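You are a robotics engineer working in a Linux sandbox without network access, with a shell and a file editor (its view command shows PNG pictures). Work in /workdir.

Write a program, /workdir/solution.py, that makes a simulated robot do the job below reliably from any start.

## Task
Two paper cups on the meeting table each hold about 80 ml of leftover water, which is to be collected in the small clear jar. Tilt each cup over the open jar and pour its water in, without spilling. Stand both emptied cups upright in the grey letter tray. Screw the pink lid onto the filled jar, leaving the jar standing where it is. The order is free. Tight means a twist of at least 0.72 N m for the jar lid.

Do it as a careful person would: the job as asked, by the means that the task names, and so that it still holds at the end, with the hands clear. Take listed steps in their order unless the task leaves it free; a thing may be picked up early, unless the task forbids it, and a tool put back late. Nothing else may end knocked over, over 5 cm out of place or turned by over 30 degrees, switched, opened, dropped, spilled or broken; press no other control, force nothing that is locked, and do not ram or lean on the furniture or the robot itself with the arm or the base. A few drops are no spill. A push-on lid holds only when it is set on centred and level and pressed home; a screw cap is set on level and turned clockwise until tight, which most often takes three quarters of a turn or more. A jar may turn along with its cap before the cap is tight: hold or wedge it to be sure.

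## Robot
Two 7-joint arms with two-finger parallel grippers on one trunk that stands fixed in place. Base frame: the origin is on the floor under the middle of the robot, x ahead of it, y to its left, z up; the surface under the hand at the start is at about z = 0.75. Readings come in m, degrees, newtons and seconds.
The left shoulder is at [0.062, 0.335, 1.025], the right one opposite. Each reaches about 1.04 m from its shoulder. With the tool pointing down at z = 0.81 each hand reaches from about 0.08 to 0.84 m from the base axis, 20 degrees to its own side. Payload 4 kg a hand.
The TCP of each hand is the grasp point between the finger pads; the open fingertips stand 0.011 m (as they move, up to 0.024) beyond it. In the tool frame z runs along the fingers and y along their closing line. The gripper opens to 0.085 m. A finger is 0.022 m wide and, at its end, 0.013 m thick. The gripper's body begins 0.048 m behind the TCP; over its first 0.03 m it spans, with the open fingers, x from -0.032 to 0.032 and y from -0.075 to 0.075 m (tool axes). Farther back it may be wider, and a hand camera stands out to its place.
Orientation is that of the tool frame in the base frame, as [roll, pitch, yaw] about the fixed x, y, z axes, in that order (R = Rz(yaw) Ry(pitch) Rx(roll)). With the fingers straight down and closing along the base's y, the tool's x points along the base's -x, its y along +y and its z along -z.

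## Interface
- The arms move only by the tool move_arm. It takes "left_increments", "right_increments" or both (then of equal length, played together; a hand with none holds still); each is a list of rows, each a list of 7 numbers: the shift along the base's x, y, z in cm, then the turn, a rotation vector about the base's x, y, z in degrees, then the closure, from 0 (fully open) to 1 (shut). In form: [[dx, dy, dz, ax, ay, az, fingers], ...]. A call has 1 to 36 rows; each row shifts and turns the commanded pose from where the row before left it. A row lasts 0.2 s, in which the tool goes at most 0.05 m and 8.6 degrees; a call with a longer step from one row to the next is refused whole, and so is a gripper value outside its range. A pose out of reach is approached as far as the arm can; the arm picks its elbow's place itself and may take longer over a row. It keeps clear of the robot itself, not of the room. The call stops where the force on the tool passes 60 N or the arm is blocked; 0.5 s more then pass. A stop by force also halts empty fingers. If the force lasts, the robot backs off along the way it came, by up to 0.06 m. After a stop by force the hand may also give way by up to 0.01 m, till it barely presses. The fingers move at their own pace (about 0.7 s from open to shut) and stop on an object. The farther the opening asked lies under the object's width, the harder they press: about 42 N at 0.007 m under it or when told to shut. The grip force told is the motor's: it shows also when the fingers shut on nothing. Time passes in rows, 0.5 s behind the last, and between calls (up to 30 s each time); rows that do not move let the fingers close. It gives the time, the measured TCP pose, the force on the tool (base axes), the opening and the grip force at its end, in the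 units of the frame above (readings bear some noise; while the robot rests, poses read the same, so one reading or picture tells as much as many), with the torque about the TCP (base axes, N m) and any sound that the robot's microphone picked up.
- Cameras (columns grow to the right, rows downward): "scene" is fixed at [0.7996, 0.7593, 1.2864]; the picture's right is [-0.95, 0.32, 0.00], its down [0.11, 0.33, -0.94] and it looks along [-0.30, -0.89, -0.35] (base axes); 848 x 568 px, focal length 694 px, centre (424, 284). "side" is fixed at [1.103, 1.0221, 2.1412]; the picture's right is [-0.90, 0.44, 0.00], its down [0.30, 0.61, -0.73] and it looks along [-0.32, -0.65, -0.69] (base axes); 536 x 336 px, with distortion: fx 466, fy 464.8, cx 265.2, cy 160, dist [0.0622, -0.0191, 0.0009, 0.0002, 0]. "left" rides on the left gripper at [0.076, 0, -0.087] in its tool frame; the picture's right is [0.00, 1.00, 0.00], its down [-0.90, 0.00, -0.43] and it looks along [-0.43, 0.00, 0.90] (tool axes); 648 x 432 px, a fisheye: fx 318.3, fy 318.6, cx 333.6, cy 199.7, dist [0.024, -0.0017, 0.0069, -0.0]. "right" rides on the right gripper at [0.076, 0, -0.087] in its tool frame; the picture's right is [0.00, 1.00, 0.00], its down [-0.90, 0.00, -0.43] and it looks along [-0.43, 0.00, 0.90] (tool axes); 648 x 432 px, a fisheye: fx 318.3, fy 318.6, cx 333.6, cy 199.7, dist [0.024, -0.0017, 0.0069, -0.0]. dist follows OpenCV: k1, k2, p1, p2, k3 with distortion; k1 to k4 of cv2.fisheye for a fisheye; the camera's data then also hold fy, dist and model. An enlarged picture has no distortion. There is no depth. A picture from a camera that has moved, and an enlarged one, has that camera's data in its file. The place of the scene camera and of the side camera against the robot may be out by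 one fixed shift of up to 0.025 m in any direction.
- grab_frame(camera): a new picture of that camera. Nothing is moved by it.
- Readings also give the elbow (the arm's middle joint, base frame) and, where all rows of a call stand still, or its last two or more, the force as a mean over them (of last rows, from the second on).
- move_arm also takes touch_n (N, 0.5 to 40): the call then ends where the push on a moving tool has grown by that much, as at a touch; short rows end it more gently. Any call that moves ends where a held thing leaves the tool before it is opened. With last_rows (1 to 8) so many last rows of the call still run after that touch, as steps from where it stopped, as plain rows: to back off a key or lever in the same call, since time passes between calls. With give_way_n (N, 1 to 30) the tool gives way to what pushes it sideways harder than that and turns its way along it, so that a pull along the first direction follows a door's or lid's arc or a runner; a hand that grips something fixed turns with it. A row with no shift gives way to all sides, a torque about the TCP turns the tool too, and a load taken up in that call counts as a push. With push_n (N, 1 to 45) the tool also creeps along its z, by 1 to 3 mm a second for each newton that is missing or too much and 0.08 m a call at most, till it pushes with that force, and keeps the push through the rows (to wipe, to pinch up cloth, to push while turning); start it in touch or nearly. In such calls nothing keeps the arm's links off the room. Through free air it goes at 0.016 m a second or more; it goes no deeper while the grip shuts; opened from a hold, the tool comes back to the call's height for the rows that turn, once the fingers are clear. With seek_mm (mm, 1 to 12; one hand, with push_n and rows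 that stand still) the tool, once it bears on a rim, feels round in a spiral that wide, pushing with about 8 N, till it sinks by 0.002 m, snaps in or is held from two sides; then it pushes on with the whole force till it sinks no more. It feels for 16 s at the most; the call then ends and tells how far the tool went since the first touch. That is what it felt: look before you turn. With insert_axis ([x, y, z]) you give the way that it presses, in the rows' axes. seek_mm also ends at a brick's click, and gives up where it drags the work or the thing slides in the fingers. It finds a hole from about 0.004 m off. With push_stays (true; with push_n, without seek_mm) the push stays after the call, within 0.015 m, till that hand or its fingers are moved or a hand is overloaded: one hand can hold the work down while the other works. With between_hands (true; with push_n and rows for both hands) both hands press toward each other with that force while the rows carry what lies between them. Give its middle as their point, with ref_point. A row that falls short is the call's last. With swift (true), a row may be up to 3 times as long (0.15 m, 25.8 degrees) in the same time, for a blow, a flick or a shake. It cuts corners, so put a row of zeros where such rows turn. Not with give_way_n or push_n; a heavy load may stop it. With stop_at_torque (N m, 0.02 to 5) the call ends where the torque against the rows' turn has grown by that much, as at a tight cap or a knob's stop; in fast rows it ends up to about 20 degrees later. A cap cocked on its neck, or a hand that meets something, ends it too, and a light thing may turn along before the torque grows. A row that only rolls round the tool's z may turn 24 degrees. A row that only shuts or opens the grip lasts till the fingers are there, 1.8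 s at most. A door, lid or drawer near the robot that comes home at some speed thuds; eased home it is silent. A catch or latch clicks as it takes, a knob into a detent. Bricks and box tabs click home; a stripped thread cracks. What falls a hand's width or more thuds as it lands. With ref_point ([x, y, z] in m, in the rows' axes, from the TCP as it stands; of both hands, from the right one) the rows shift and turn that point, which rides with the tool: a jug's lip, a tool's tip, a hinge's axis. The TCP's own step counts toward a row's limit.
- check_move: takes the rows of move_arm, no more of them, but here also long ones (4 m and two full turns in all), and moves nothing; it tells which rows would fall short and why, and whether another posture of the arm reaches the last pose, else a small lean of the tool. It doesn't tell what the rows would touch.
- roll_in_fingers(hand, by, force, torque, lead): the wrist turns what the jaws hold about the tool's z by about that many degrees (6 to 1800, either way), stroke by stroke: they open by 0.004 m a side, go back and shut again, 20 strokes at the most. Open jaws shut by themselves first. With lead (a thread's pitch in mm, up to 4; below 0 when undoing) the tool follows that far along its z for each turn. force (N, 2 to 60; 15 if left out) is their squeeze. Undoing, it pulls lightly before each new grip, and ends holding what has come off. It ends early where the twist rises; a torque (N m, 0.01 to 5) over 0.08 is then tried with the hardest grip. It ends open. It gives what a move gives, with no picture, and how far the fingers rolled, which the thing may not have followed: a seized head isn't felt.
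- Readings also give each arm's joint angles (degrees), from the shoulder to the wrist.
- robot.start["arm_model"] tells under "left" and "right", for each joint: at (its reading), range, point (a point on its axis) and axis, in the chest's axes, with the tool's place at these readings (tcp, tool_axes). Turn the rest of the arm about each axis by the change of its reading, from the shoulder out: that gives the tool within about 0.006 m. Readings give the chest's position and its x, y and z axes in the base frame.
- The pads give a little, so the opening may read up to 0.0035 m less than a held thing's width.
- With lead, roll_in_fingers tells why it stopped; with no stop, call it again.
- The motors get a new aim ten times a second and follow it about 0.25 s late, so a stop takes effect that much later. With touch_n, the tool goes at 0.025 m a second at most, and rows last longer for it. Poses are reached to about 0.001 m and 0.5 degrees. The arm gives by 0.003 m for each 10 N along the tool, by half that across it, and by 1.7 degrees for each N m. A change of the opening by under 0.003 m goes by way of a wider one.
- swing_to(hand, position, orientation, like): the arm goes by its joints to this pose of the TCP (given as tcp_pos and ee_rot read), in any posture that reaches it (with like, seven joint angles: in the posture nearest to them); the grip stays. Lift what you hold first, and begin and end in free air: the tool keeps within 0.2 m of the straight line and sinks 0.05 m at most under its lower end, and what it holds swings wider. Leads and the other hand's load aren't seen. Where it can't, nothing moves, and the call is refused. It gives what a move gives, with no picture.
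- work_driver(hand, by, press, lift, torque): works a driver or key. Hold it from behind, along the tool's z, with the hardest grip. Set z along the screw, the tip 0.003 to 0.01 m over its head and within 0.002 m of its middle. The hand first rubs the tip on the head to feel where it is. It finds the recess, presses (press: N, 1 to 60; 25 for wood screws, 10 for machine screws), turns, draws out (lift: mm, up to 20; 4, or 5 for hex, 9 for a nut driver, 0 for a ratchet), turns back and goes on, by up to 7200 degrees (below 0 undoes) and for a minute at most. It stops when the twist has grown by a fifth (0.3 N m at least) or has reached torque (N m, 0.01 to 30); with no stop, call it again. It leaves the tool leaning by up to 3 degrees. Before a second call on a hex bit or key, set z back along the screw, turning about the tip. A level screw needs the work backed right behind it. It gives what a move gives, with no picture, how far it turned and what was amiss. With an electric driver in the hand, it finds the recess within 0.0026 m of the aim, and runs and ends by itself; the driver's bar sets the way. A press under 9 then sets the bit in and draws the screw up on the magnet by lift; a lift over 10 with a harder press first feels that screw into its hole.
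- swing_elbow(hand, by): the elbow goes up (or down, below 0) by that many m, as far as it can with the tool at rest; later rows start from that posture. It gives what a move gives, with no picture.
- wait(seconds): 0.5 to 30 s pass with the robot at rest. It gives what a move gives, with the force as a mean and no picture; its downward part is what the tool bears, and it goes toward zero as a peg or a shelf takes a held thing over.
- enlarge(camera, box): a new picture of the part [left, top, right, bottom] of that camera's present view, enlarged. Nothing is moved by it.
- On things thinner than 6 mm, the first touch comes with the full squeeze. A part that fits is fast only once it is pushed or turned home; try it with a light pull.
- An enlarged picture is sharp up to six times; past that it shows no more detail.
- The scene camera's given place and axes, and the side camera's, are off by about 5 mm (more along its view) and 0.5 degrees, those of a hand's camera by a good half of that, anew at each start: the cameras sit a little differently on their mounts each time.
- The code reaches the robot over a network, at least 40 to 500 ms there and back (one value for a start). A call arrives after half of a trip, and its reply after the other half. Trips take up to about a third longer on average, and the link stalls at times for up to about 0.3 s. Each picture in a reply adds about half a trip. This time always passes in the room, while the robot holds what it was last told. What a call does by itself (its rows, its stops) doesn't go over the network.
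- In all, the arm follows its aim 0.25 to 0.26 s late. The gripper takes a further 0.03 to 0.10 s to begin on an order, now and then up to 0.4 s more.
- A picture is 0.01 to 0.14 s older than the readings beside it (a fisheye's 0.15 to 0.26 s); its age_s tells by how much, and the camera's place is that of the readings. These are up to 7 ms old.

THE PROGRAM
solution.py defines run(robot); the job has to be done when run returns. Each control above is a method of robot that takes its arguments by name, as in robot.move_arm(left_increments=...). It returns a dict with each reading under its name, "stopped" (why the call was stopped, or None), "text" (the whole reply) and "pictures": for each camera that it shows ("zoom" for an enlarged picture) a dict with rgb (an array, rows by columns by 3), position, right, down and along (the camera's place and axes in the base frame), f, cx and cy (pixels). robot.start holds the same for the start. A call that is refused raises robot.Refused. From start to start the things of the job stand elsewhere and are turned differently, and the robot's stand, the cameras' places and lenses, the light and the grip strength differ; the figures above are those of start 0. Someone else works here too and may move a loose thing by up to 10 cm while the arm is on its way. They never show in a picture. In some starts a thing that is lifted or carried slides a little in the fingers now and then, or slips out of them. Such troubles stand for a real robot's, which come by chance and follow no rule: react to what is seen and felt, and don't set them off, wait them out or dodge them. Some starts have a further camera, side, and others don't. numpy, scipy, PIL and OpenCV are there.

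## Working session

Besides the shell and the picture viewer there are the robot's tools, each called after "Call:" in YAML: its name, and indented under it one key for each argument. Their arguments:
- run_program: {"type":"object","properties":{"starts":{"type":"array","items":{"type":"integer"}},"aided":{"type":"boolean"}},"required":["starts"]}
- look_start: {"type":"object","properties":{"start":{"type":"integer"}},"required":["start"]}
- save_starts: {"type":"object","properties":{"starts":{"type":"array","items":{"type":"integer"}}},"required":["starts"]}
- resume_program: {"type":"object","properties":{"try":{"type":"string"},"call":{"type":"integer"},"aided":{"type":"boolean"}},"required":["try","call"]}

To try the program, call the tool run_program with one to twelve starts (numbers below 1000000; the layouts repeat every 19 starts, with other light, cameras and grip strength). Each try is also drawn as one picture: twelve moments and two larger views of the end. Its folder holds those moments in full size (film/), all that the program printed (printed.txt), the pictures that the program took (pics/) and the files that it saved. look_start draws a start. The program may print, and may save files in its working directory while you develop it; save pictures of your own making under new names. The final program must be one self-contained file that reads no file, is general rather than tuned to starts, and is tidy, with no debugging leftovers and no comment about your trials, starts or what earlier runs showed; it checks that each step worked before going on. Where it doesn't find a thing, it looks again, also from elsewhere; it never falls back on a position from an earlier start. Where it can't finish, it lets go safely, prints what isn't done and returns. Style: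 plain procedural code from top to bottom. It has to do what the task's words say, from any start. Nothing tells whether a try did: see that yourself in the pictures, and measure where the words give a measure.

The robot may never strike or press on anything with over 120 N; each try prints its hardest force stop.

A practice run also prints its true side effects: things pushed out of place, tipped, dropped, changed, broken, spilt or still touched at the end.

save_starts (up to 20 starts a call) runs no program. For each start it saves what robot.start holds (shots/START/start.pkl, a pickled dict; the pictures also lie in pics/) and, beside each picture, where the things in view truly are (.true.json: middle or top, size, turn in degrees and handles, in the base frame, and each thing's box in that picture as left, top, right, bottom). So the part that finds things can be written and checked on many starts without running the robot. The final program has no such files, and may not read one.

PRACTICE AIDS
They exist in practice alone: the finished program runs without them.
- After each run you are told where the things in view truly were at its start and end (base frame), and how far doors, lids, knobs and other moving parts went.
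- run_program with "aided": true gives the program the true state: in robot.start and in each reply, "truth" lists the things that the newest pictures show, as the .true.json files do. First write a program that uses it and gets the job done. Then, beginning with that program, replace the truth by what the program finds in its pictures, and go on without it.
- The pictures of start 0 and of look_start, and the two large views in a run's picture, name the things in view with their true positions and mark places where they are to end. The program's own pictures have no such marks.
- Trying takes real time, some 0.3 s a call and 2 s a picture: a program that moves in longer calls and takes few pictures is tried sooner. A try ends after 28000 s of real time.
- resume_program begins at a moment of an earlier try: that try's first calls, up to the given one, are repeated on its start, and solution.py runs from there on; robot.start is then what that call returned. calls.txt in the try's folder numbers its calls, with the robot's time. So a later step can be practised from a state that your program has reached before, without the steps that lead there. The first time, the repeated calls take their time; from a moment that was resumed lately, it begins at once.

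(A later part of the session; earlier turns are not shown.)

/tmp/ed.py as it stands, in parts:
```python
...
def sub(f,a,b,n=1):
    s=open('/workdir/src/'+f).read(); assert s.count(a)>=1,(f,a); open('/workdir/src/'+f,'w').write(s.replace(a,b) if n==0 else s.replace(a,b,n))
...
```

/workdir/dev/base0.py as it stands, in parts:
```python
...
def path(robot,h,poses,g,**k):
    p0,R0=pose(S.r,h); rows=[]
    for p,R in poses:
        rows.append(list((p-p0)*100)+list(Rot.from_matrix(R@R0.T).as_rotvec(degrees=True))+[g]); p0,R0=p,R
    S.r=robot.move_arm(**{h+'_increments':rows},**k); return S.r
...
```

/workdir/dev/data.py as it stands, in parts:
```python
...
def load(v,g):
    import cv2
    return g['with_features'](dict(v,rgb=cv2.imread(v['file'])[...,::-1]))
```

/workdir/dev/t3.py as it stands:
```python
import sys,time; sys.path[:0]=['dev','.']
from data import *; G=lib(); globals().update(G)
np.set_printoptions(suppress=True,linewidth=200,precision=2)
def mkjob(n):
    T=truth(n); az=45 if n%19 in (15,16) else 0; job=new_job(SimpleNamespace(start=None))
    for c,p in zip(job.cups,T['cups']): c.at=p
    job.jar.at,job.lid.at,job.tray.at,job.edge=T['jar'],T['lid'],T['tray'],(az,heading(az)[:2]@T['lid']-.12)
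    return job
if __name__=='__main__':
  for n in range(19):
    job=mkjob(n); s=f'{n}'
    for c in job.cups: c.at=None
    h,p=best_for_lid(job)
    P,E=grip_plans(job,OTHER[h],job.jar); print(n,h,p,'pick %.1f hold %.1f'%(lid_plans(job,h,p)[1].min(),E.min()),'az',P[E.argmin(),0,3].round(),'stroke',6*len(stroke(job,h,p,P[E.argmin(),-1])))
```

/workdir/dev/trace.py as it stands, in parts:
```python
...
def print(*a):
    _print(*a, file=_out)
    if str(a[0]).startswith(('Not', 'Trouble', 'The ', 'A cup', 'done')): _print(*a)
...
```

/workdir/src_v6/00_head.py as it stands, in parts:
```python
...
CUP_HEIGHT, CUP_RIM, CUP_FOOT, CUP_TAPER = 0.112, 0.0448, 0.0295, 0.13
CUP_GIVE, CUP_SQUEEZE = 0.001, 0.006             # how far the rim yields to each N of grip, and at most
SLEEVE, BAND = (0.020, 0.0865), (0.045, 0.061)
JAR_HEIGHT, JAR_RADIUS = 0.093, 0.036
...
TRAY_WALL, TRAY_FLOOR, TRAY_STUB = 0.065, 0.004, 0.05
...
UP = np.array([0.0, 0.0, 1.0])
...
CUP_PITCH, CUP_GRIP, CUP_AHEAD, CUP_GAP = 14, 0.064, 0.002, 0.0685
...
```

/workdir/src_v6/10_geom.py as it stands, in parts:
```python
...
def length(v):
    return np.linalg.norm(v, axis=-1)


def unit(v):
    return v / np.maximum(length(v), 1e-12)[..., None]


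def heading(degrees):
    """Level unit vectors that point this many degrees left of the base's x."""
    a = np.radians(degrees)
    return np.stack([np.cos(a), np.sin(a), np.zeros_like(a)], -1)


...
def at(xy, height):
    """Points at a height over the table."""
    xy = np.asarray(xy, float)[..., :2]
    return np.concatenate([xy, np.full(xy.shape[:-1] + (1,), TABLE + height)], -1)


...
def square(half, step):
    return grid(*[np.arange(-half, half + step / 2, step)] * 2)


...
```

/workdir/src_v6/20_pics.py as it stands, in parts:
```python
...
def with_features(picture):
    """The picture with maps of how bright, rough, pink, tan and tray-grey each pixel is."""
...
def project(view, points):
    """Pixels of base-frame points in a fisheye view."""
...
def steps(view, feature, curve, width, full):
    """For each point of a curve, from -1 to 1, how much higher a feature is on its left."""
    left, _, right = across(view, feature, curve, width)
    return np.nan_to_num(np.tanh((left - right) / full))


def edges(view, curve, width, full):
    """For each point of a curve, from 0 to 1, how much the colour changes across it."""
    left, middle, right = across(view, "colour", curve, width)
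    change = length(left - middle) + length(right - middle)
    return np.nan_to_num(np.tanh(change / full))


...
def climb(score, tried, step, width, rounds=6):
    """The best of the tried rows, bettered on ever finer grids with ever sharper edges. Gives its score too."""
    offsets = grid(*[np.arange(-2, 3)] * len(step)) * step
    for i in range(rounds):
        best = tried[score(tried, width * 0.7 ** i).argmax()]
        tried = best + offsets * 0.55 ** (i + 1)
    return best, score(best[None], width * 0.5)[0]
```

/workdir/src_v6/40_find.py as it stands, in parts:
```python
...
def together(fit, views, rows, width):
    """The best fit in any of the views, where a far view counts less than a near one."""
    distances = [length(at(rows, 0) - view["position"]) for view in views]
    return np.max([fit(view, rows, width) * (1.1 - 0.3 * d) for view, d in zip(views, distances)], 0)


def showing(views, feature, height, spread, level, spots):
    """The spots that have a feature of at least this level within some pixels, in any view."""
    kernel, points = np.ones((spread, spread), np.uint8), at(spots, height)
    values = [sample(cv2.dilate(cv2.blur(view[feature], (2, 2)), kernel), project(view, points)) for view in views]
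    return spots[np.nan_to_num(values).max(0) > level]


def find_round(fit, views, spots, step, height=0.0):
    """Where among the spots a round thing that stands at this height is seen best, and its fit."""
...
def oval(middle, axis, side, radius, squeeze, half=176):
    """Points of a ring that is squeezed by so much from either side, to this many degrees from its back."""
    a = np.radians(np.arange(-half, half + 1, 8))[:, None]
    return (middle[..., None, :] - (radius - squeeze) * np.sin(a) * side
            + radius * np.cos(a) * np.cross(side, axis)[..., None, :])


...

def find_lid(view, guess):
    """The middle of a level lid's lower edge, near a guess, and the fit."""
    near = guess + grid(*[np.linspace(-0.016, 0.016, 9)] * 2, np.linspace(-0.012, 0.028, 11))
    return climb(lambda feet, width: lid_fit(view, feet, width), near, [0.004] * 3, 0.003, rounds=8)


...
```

```bash
cd /workdir && python - <<'E'
import sys; sys.path[:0]=['dev']
from ed import *
sub('00_head.py','SLEEVE, BAND = (0.020','CUP_LYING = 82                                   # degrees by which a cup on its side is tilted\nSLEEVE, BAND = (0.020')
sub('40_find.py','(radius - squeeze) * np.sin(a) * side\n','(radius - squeeze) * np.sin(a) * side[..., None, :]\n')
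sub('40_find.py','def find_lid(view, guess):','''def tipped_axis(cups, height):
    """A point on the axis of tipped cups, and that axis, for rows of x, y, the mouth's azimuth and the tilt."""
    sin, cos = np.sin(np.radians(cups[..., 3:])), np.cos(np.radians(cups[..., 3:]))
    axis = sin * heading(cups[..., 2]) + cos * UP
    return at(cups, TRAY_FLOOR / 2) + (CUP_FOOT * sin + CUP_GRIP * cos) * UP + (height - CUP_GRIP) * axis, axis


def tipped_fit(view, cups, width):
    """A cup that lies or leans: the edges of its sleeve and band, the sleeve's flanks, and its rim."""
    heights = np.array([SLEEVE[1], BAND[1], BAND[0], SLEEVE[0], 0.08, 0.068, 0.038, 0.027, CUP_HEIGHT])[:, None]
    middles, axis = tipped_axis(cups[:, None], heights)
    side = unit(np.cross(axis, view["position"] - middles))
    girths = oval(middles, axis, side, CUP_FOOT + CUP_TAPER * heights[:, None], 0, 88)
    flanks = np.stack([girths[:, 4:8, 0], girths[:, 7:3:-1, -1]], 1)
    return (steps(view, "tan", girths[:, :4, 3:-3:2], width, 0.08).mean(2) @ [0.2, -0.12, 0.12, -0.16]
            + 0.25 * steps(view, "tan", flanks, width, 0.08).mean((1, 2))
            + 0.15 * edges(view, girths[:, 8, ::2], width, 0.3).mean(1))


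def find_tipped(views, spots, turns):
    """A tipped cup's x, y, azimuth and tilt, and its fit."""
    def score(rows, width):
        return together(tipped_fit, views, rows, width) - ((rows[:, 3] < 25) | (rows[:, 3] > CUP_LYING))

    if not len(spots):
        return np.zeros(4), 0.0
    cups = np.array([[*spot, turn, tilt] for spot in spots for turn in turns for tilt in (40, 60, CUP_LYING)])
    starts = cups[np.argsort(-score(cups, 0.008))[:4]]
    return max((climb(score, start[None], [0.01, 0.01, 15, 12], 0.007) for start in starts), key=lambda found: found[1])


def find_lid(view, guess):''')
E
for d in 025_start171 029_start196 019_start131; do echo $d; python - <<E
import glob,json,numpy as np
F=sorted(glob.glob('runs/$d/pics/*.json'))
print(len(F),' '.join(f.split('/')[-1][:-5].replace('_left','L').replace('_right','R')+':%.2f'%json.load(open(f))['position'][2] for f in F))
E
done; python -c "
import json,glob;print(json.load(open(sorted(glob.glob('/workdir/runs/029_start196/pics/*.json'))[10])))
import pickle;s=pickle.load(open('/workdir/shots/0/start.pkl','rb'));print([j['range'] for j in s['arm_model']['left']['joints']] if 'joints' in s['arm_model']['left'] else s['arm_model']['left'])"
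```

```text
025_start171
238 000L:1.25 000R:1.18 000_scene:1.24 000_side:1.69 001L:1.25 002R:1.18 012L:1.34 018R:1.34 020L:1.25 022R:1.25 025L:1.34 027R:1.34 035L:1.07 040L:1.06 041R:1.34 043L:0.94 048L:0.93 049L:0.93 061L:1.06 063L:1.04 064R:1.34 068L:0.96 069L:0.96 071L:0.93 079L:1.06 086L:1.07 087R:1.34 090L:1.02 092L:0.95 093L:0.95 098L:0.96 105L:1.34 106R:1.34 108L:1.25 111R:1.25 113L:1.34 115R:1.34 117L:1.23 120R:1.23 122L:1.32 124R:1.32 128L:1.38 131R:1.38 135L:1.23 138R:1.23 148L:1.34 149R:1.34 151L:1.25 154R:1.25 156L:1.34 158R:1.34 160L:1.23 162R:1.23 165L:1.32 167R:1.32 170L:1.38 174R:1.38 177L:1.23 180R:1.23 194L:1.06 195R:1.34 197L:0.94 201L:0.93 202L:0.93 208L:1.06 210L:1.04 211R:1.34 214L:0.96 215L:0.96 217L:0.93 224L:1.06 231L:1.07 232R:1.34 234L:1.02 236L:1.00 237L:1.00 238L:1.00 246L:1.06 247R:1.34 249L:1.01 251L:0.92 253L:0.92 254L:0.92 258L:1.06 259R:1.34 261L:1.00 262L:1.00 268L:1.07 269R:1.34 271L:1.00 272L:1.00 276L:1.07 277R:1.34 279L:0.99 281L:0.99 283L:0.90 284L:0.90 289L:1.06 290R:1.34 292L:0.99 293L:0.99 297L:1.07 298R:1.34 300L:0.99 303L:0.90 304L:0.90 309L:1.06 310R:1.34 312L:0.98 313L:0.98 317L:1.07 318R:1.34 320L:0.98 321L:0.98 322L:0.98 326L:1.06 327R:1.34 329L:0.98 330L:0.98 335L:1.07 336R:1.34 338L:0.98 339L:0.98 343L:1.06 344R:1.34 346L:0.98 347L:0.98 351L:1.07 352R:1.34 354L:0.98 356L:0.98 357L:0.98 362L:1.06 363R:1.34 365L:0.98 366L:0.98 370L:1.07 371R:1.34 373L:0.98 374L:0.98 378L:1.06 379R:1.34 381L:0.98 382L:0.98 386L:1.07 387R:1.34 390L:0.98 391L:0.98 392L:0.98 396L:1.06 397R:1.34 399L:0.98 400L:0.98 404L:1.07 405R:1.34 407L:0.98 408L:0.98 412L:1.06 413R:1.34 415L:0.98 418L:0.89 423L:0.95 425L:1.06 426R:1.34 434R:1.07 435L:1.34 437R:0.94 441R:0.94 442R:0.94 448R:1.07 449L:1.34 451R:1.02 452R:1.02 456R:1.07 457L:1.34 460R:1.02 462R:1.00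 467R:1.06 468L:1.34 470R:1.00 472R:1.00 474R:0.91 479R:0.94 482R:1.06 483L:1.34 486L:1.34 487R:1.34 489L:1.25 491R:1.25 493L:1.34 495R:1.34 497L:1.23 499R:1.23 501L:1.32 503R:1.32 506L:1.38 510R:1.38 513L:1.23 516R:1.23 525L:1.34 526R:1.34 528L:1.25 530R:1.25 533L:1.34 535R:1.34 537L:1.23 539R:1.23 541L:1.32 543R:1.32 546L:1.38 549R:1.38 552L:1.23 555R:1.23 565L:1.34 566R:1.34 568L:1.25 570R:1.25 572L:1.34 574R:1.34 576L:1.23 578R:1.23 580L:1.32 582R:1.32 586L:1.38 589R:1.38 592L:1.23 595R:1.23 610L:1.02 611R:1.34 613L:0.90 617L:0.89 625R:1.06 626L:1.02 628R:0.92 630R:0.89 642L:0.99 648L:0.94 661L:1.02
029_start196
193 000L:1.24 000R:1.18 000_scene:1.31 000_side:1.73 001L:1.24 002R:1.18 012L:1.34 018R:1.34 020L:1.25 022R:1.25 025L:1.34 027R:1.34 035R:1.07 040R:1.07 041L:1.34 043R:0.94 048R:0.93 049R:0.93 057R:1.06 061R:1.07 062R:1.07 065R:1.07 066L:1.34 069R:1.04 071R:0.95 072R:0.96 077R:1.06 078L:1.34 080R:1.03 083R:0.94 089R:0.95 091R:1.07 092L:1.34 100R:1.07 101L:1.34 103R:0.94 109R:0.93 110R:0.93 113R:0.93 114R:0.93 119R:1.06 120L:1.34 122R:1.03 123R:1.03 128R:1.07 129L:1.34 131R:1.03 132R:1.03 136R:1.06 137L:1.34 140R:1.02 141R:1.02 145R:1.07 146L:1.34 148R:1.03 149R:1.03 153R:1.07 154L:1.34 156R:1.03 157R:1.03 160R:1.07 161L:1.34 163R:1.03 164R:1.03 168R:1.07 169L:1.34 171R:1.03 173R:0.95 174R:0.95 179R:1.06 180L:1.34 182R:1.02 183R:1.02 184R:1.02 188R:1.07 189L:1.34 192R:1.03 193R:1.03 197R:1.06 198L:1.34 200R:1.02 202R:0.93 208R:0.94 210R:1.06 211L:1.34 217L:1.06 218R:1.34 220L:0.94 225L:0.93 226L:0.93 230L:1.06 232L:1.04 233R:1.34 235L:1.06 238L:1.06 241L:1.04 242R:1.34 245L:0.96 246L:0.96 248L:0.94 255L:1.06 260L:1.08 261R:1.34 263L:1.03 274R:1.07 275L:1.34 278R:0.94 282R:0.93 283R:0.93 293R:1.06 295R:1.04 296L:1.34 299R:0.96 300R:0.96 302R:0.94 309R:1.07 314R:1.06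 315L:1.34 317R:1.01 319R:0.99 324R:1.06 325L:1.34 327R:1.01 329R:0.95 334R:1.07 335L:1.34 337R:1.02 340R:0.98 348R:1.08 349L:1.34 351R:1.02 353R:1.02 354R:1.02 359R:1.07 360L:1.34 362R:1.06 364R:0.97 369R:0.98 371R:1.07 372L:1.34 376L:1.34 377R:1.34 379L:1.25 381R:1.25 383L:1.34 385R:1.34 387L:1.23 389R:1.23 391L:1.32 393R:1.32 396L:1.38 400R:1.38 403L:1.23 406R:1.23 415L:1.34 416R:1.34 419L:1.25 421R:1.25 423L:1.34 425R:1.34 427L:1.23 429R:1.23 431L:1.32 433R:1.32 436L:1.38 439R:1.38 443L:1.23 446R:1.23 455L:1.34 456R:1.34 458L:1.25 460R:1.25 462L:1.34 464R:1.34 467L:1.23 469R:1.23 471L:1.32 473R:1.32 476L:1.38 479R:1.38 482L:1.23 485R:1.23 499R:1.02 500L:1.34 502R:0.90 506R:0.89 512L:1.05 513R:1.02 515L:0.92 517L:0.89 530R:0.99 535R:0.95 547R:1.02
019_start131
143 000L:1.24 000R:1.26 000_scene:1.38 000_side:1.64 001L:1.24 002R:1.26 012L:1.34 018R:1.34 020L:1.25 022R:1.25 025L:1.34 027R:1.34 035L:1.07 040L:1.07 041R:1.34 043L:0.94 048L:0.93 049L:0.93 057L:1.04 058R:1.34 062L:0.96 063L:0.96 065L:0.94 075L:1.06 081L:1.07 082R:1.34 084L:1.01 087L:0.93 093L:1.07 094R:1.34 101R:1.07 102L:1.34 104R:0.94 109R:0.93 110R:0.93 119R:1.04 120L:1.34 124R:0.96 125R:0.96 127R:0.96 129R:0.96 137R:1.06 142R:1.08 143L:1.34 146R:1.05 148R:0.97 154R:1.08 155L:1.34 156L:1.34 159R:1.34 161L:1.25 163R:1.25 166L:1.34 168R:1.34 170L:1.23 172R:1.23 174L:1.32 176R:1.32 180L:1.38 183R:1.38 186L:1.23 190R:1.23 200L:1.34 201R:1.34 203L:1.25 205R:1.25 207L:1.34 209R:1.34 211L:1.23 213R:1.23 216L:1.32 218R:1.32 221L:1.38 224R:1.38 228L:1.23 231R:1.23 241L:1.34 242R:1.34 244L:1.25 246R:1.25 248L:1.34 250R:1.34 252L:1.23 254R:1.23 257L:1.32 259R:1.32 262L:1.38 265R:1.38 269L:1.23 272R:1.23 281L:1.34 282R:1.34 285L:1.25 287R:1.25 289L:1.34 291R:1.34 293L:1.23 295R:1.23 297L:1.32 299R:1.32 302L:1.38 306R:1.38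 309L:1.23 312R:1.23 322L:1.34 323R:1.34 325L:1.25 327R:1.25 329L:1.34 331R:1.34 333L:1.23 335R:1.23 337L:1.32 340R:1.32 343L:1.38 346R:1.38 349L:1.23 352R:1.23 362L:1.34 363R:1.34 365L:1.25 367R:1.25 369L:1.34 371R:1.34 373L:1.23 375R:1.23 378L:1.32 380R:1.32 383L:1.38 386R:1.38 389L:1.23 392R:1.23 406R:1.02 407L:1.34 409R:0.90 413R:0.89 422L:1.05 423R:1.02 425L:0.92 427L:0.89 441R:0.99 448R:0.95 459R:1.02
{'position': [0.4423, 0.5953, 1.3386], 'right': [0.0005, -1.0, -0.001], 'down': [-0.8226, 0.0002, -0.5686], 'along': [0.5686, 0.0011, -0.8226], 'f': 318.3, 'cx': 333.6, 'cy': 199.7, 'fy': 318.6, 'dist': [0.024, -0.0017, 0.0069, -0.0], 'model': 'fisheye', 'age_s': 0.245}
{'at': [17.01, 21.51, -22.45, 70.16, 8.05, 89.82, 141.95], 'range': [[-175.0, 175.0], [-126.0, 126.0], [-175.0, 175.0], [2.0, 145.0], [-175.0, 175.0], [-117.0, 117.0], [-175.0, 175.0]], 'point': [[0.06, 0.33, -0.1284], [0.0616, 0.3351, 0.0], [0.1372, 0.3187, 0.1957], [0.2071, 0.2911, 0.3923], [0.3673, 0.1576, 0.3926], [0.4506, 0.0922, 0.3923], [0.4505, 0.092, 0.2248]], 'axis': [[0.0, 0.0, -1.0], [0.2926, 0.9562, 0.0], [0.3507, -0.1073, 0.9303], [0.6101, 0.7798, -0.1401], [0.7873, -0.6166, -0.0031], [0.6166, 0.7873, 0.0], [0.0, 0.0, -1.0]], 'slides': [False, False, False, False, False, False, False], 'tcp': [0.4505, 0.092, 0.0828], 'tool_axes': [[-1.0, 0.0002, 0.0], [0.0002, 1.0, 0.0], [0.0, 0.0, -1.0]]}
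```

```bash
cd /workdir && cat > dev/t35.py <<'E'
import sys,time,cv2; sys.path[:0]=['dev','.']
from t3 import *
def pic(d,n):
    f=glob.glob(f'runs/{d}/pics/{n:03d}_[lr]*.png')[0]; J=json.load(open(f[:-4]+'.json'))
    return with_features(dict({k:(np.array(v) if isinstance(v,list) else v) for k,v in J.items()},rgb=cv2.imread(f)[...,::-1]))
def draw(v,c,size=70,txt=''):
    im=np.ascontiguousarray(v['rgb'][...,::-1]); h=np.array([0,SLEEVE[0],BAND[0],BAND[1],SLEEVE[1],CUP_HEIGHT])[:,None]
    m,a=tipped_axis(c[None,None],h); side=unit(np.cross(a,v['position']-m)); P=project(v,oval(m,a,side,CUP_FOOT+CUP_TAPER*h[:,None],0,96))[0]
    cx,cy=P.mean((0,1)); size=max(30,np.abs(P-[cx,cy]).max()*1.5); k=150/size
    im=cv2.warpAffine(im,np.array([[k,0,150-k*cx],[0,k,150-k*cy]]),(300,300),flags=cv2.INTER_CUBIC)
    for p in P.reshape(-1,2): cv2.circle(im,tuple(((p-[cx,cy])*k+150).round().astype(int)),1,(0,255,0),-1)
    cv2.putText(im,txt,(3,15),0,.5,(0,255,255),1); return im
if __name__=='__main__':
  out=[]
  for d,n,ns,near in [('025_start171',171,[105,106],[194,231,251]),('029_start196',196,[376,377],[371,369,372]),('019_start131',131,[156,159],[154,161,163]),('029_start196',196,[12,18],[35,40,43])]:
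    job=mkjob(n); V=[pic(d,k) for k in ns]; t=time.time()
    spots=square(1.1,0.012)+[.3,.1]; spots=spots[(spots@heading(job.edge[0])[:2]>job.edge[1])&(length(spots)<1.35)]
    spots=showing(V,'tan',.05,9,.08,spots)
    c,fit=find_tipped(V,spots,np.arange(-180,180,20)); print(d,len(spots),c,fit,time.time()-t,'upright',find_round(cup_fit,V,spots,.007))
    row=[draw(v,c,txt='%.2f'%fit) for v in V]
    for k in near:
        v=pic(d,k); t=time.time(); c2,f2=find_tipped([v],c[:2]+square(.03,.01),c[2]+np.arange(-40,41,20)); print('  ',k,c2,f2,time.time()-t); row.append(draw(v,c2,txt='%.2f'%f2))
    out.append(np.hstack(row))
  cv2.imwrite('v/a.png',np.vstack(out))
E
python dev/t35.py
```

```text
025_start171 1222 [  0.97  -0.14 -40.62  42.  ] 0.4451239284318175 11.85826563835144 upright (array([ 0.41, -0.27]), np.float64(0.6205234206558586))
   194 [  0.92  -0.2  -98.38  61.27] 0.018507346771221074 0.4627842903137207
   231 [  0.94  -0.17 -28.66  52.97] 0.5711966994013378 0.6335139274597168
   251 [  0.96  -0.17 -26.21  39.03] 0.5375051165423087 0.6580204963684082
029_start196 388 [  1.01  -0.23 -31.66  74.3 ] 0.3862776966317411 3.2963171005249023 upright (array([ 0.94, -0.24]), np.float64(0.6655706272317189))
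   371 [  1.01  -0.22 -32.28  80.24] 0.3573498661648305 0.682126522064209
   369 [  0.98  -0.23 -57.28  53.22] 0.30884358874885603 0.8093705177307129
   372 [  1.01  -0.23 -32.28  73.9 ] 0.36642059882674566 0.6827893257141113
019_start131 869 [  1.07  -0.35 -26.55  25.1 ] 0.3889884227403607 8.625182390213013 upright (array([ 0.94, -0.01]), np.float64(0.6959446764696988))
   154 [  1.07  -0.35 -45.18  78.86] 0.14888938935805535 0.6745045185089111
   161 [   1.02   -0.4  -101.37   25.1 ] 0.0 0.5201432704925537
   163 [   1.02   -0.4  -101.37   25.1 ] 0.0 0.6570768356323242
029_start196 356 [   0.75    0.24 -108.8    32.8 ] 0.32204761669344345 3.1758944988250732 upright (array([ 0.65, -0.42]), np.float64(0.5202668495894908))
   35 [   0.75    0.22 -114.5    59.4 ] 0.20413368719751573 0.5258665084838867
   40 [   0.74    0.21 -107.88   30.74] 0.30402203177954357 0.5807018280029297
   43 [  0.73   0.22 -70.62  31.53] 0.3686836424318479 0.5706641674041748
```

View /workdir/v/a.png

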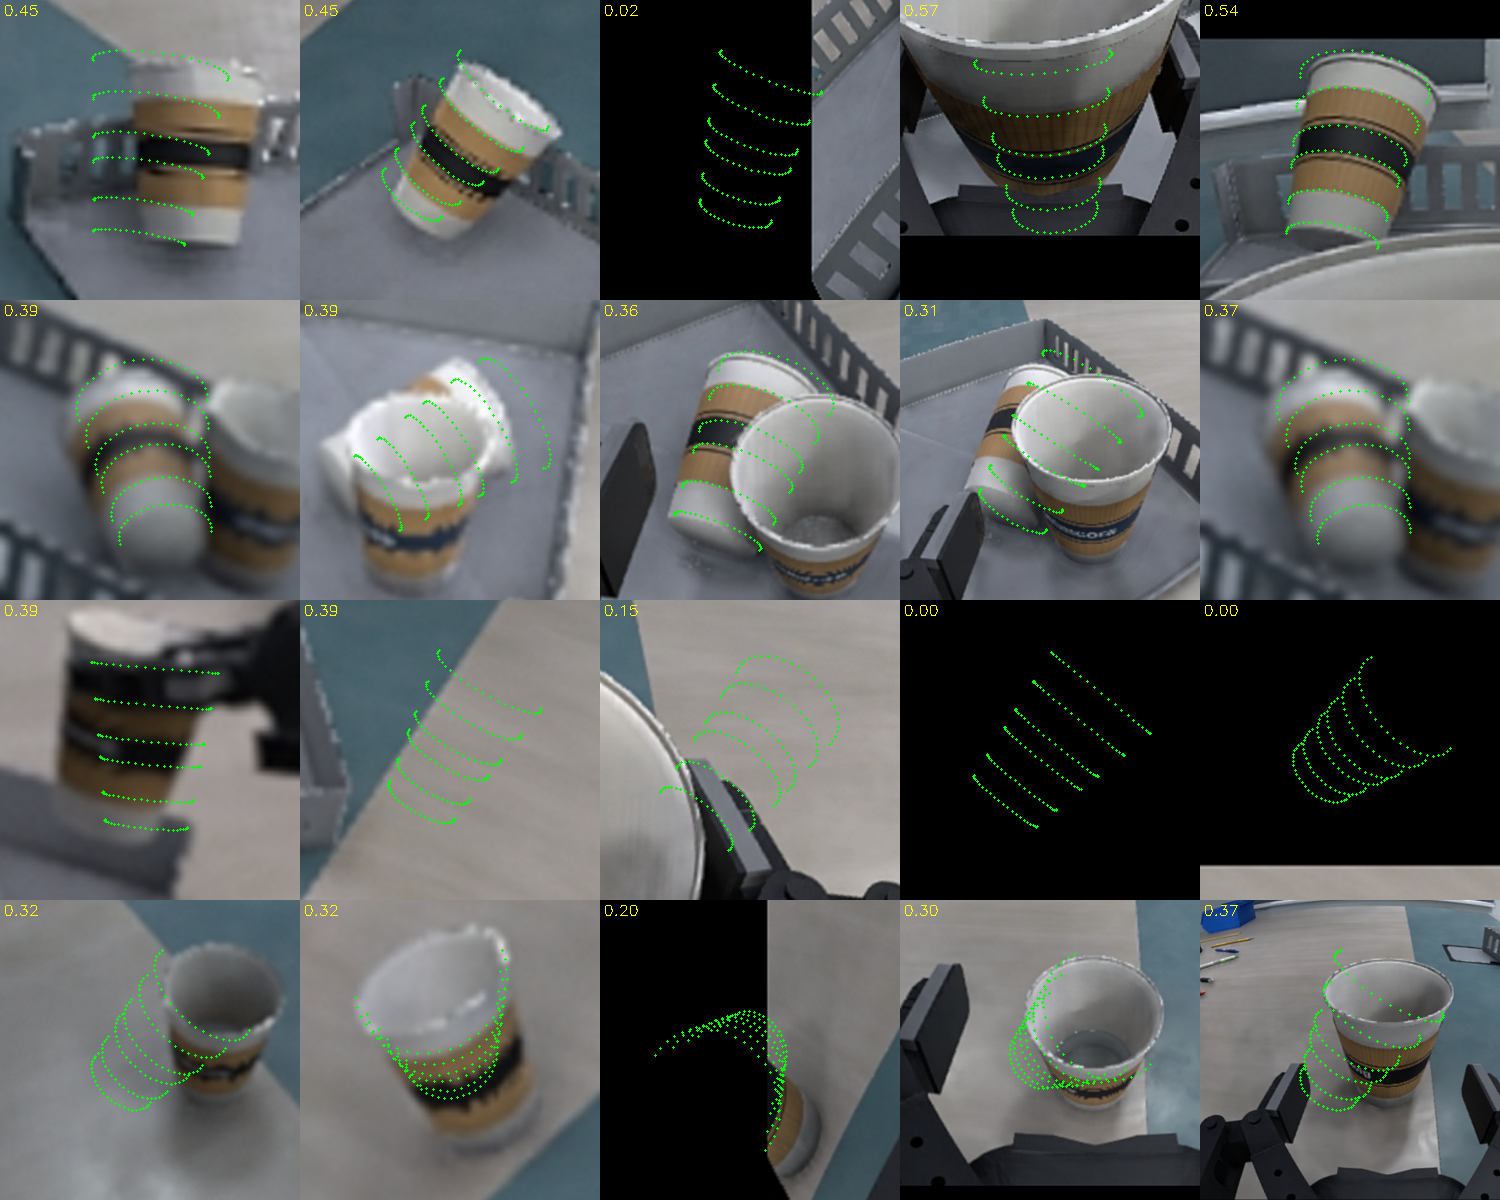

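```bash
cd /workdir && python - <<'E'
import sys; sys.path[:0]=['dev']
from ed import *
sub('40_find.py','np.stack([girths[:, 4:8, 0], girths[:, 7:3:-1, -1]], 1)','np.stack([girths[:, 4:8, -1], girths[:, 7:3:-1, 0]], 1)')
E
sed -i "s/('019_start131',131,\[156,159\],\[154,161,163\])/('019_start131',131,[200,201],[203,205,406])/" dev/t35.py; python dev/t35.py
```

```text
025_start171 1222 [  0.96  -0.16 -29.79  41.04] 0.7137979436877928 20.666626691818237 upright (array([ 0.41, -0.27]), np.float64(0.6205234206558586))
   194 [  0.93  -0.21 -62.14  74.8 ] 0.01481114650642098 0.707838773727417
   231 [  0.93  -0.17 -26.54  66.17] 0.5419665175348971 0.8562054634094238
   251 [  0.97  -0.17 -33.05  37.59] 0.8685729434968417 0.720245361328125
029_start196 388 [  1.02  -0.22 -30.75  82.  ] 0.49132921822394016 5.932951927185059 upright (array([ 0.94, -0.24]), np.float64(0.6655706272317189))
   371 [  1.01  -0.21 -29.91  81.63] 0.5241711420120573 0.8697764873504639
   369 [  1.01  -0.21 -29.47  80.23] 0.39302234606383635 0.9253780841827393
   372 [  1.02  -0.22 -30.75  82.  ] 0.48547528822464125 0.7393398284912109
019_start131 888 [ 0.93 -0.03 34.44 25.1 ] 0.5110202843067423 10.500861644744873 upright (array([ 0.95, -0.01]), np.float64(0.6808382878079084))
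   203 [  0.88  -0.08 -40.38  25.1 ] 0.0 0.6140332221984863
   205 [  0.88  -0.08 -40.38  25.1 ] 0.0 0.7166702747344971
   406 [  0.88  -0.08 -40.38  25.1 ] 0.0 0.7616987228393555
029_start196 356 [  0.64  -0.39 -63.26  25.1 ] 0.3531844837646079 5.064298629760742 upright (array([ 0.65, -0.42]), np.float64(0.5202668495894908))
   35 [   0.59   -0.45 -138.08   25.1 ] 0.0 0.8003101348876953
   40 [   0.59   -0.45 -138.08   25.1 ] 0.0 0.7289168834686279
   43 [   0.59   -0.45 -138.08   25.1 ] 0.0 0.7156603336334229
```

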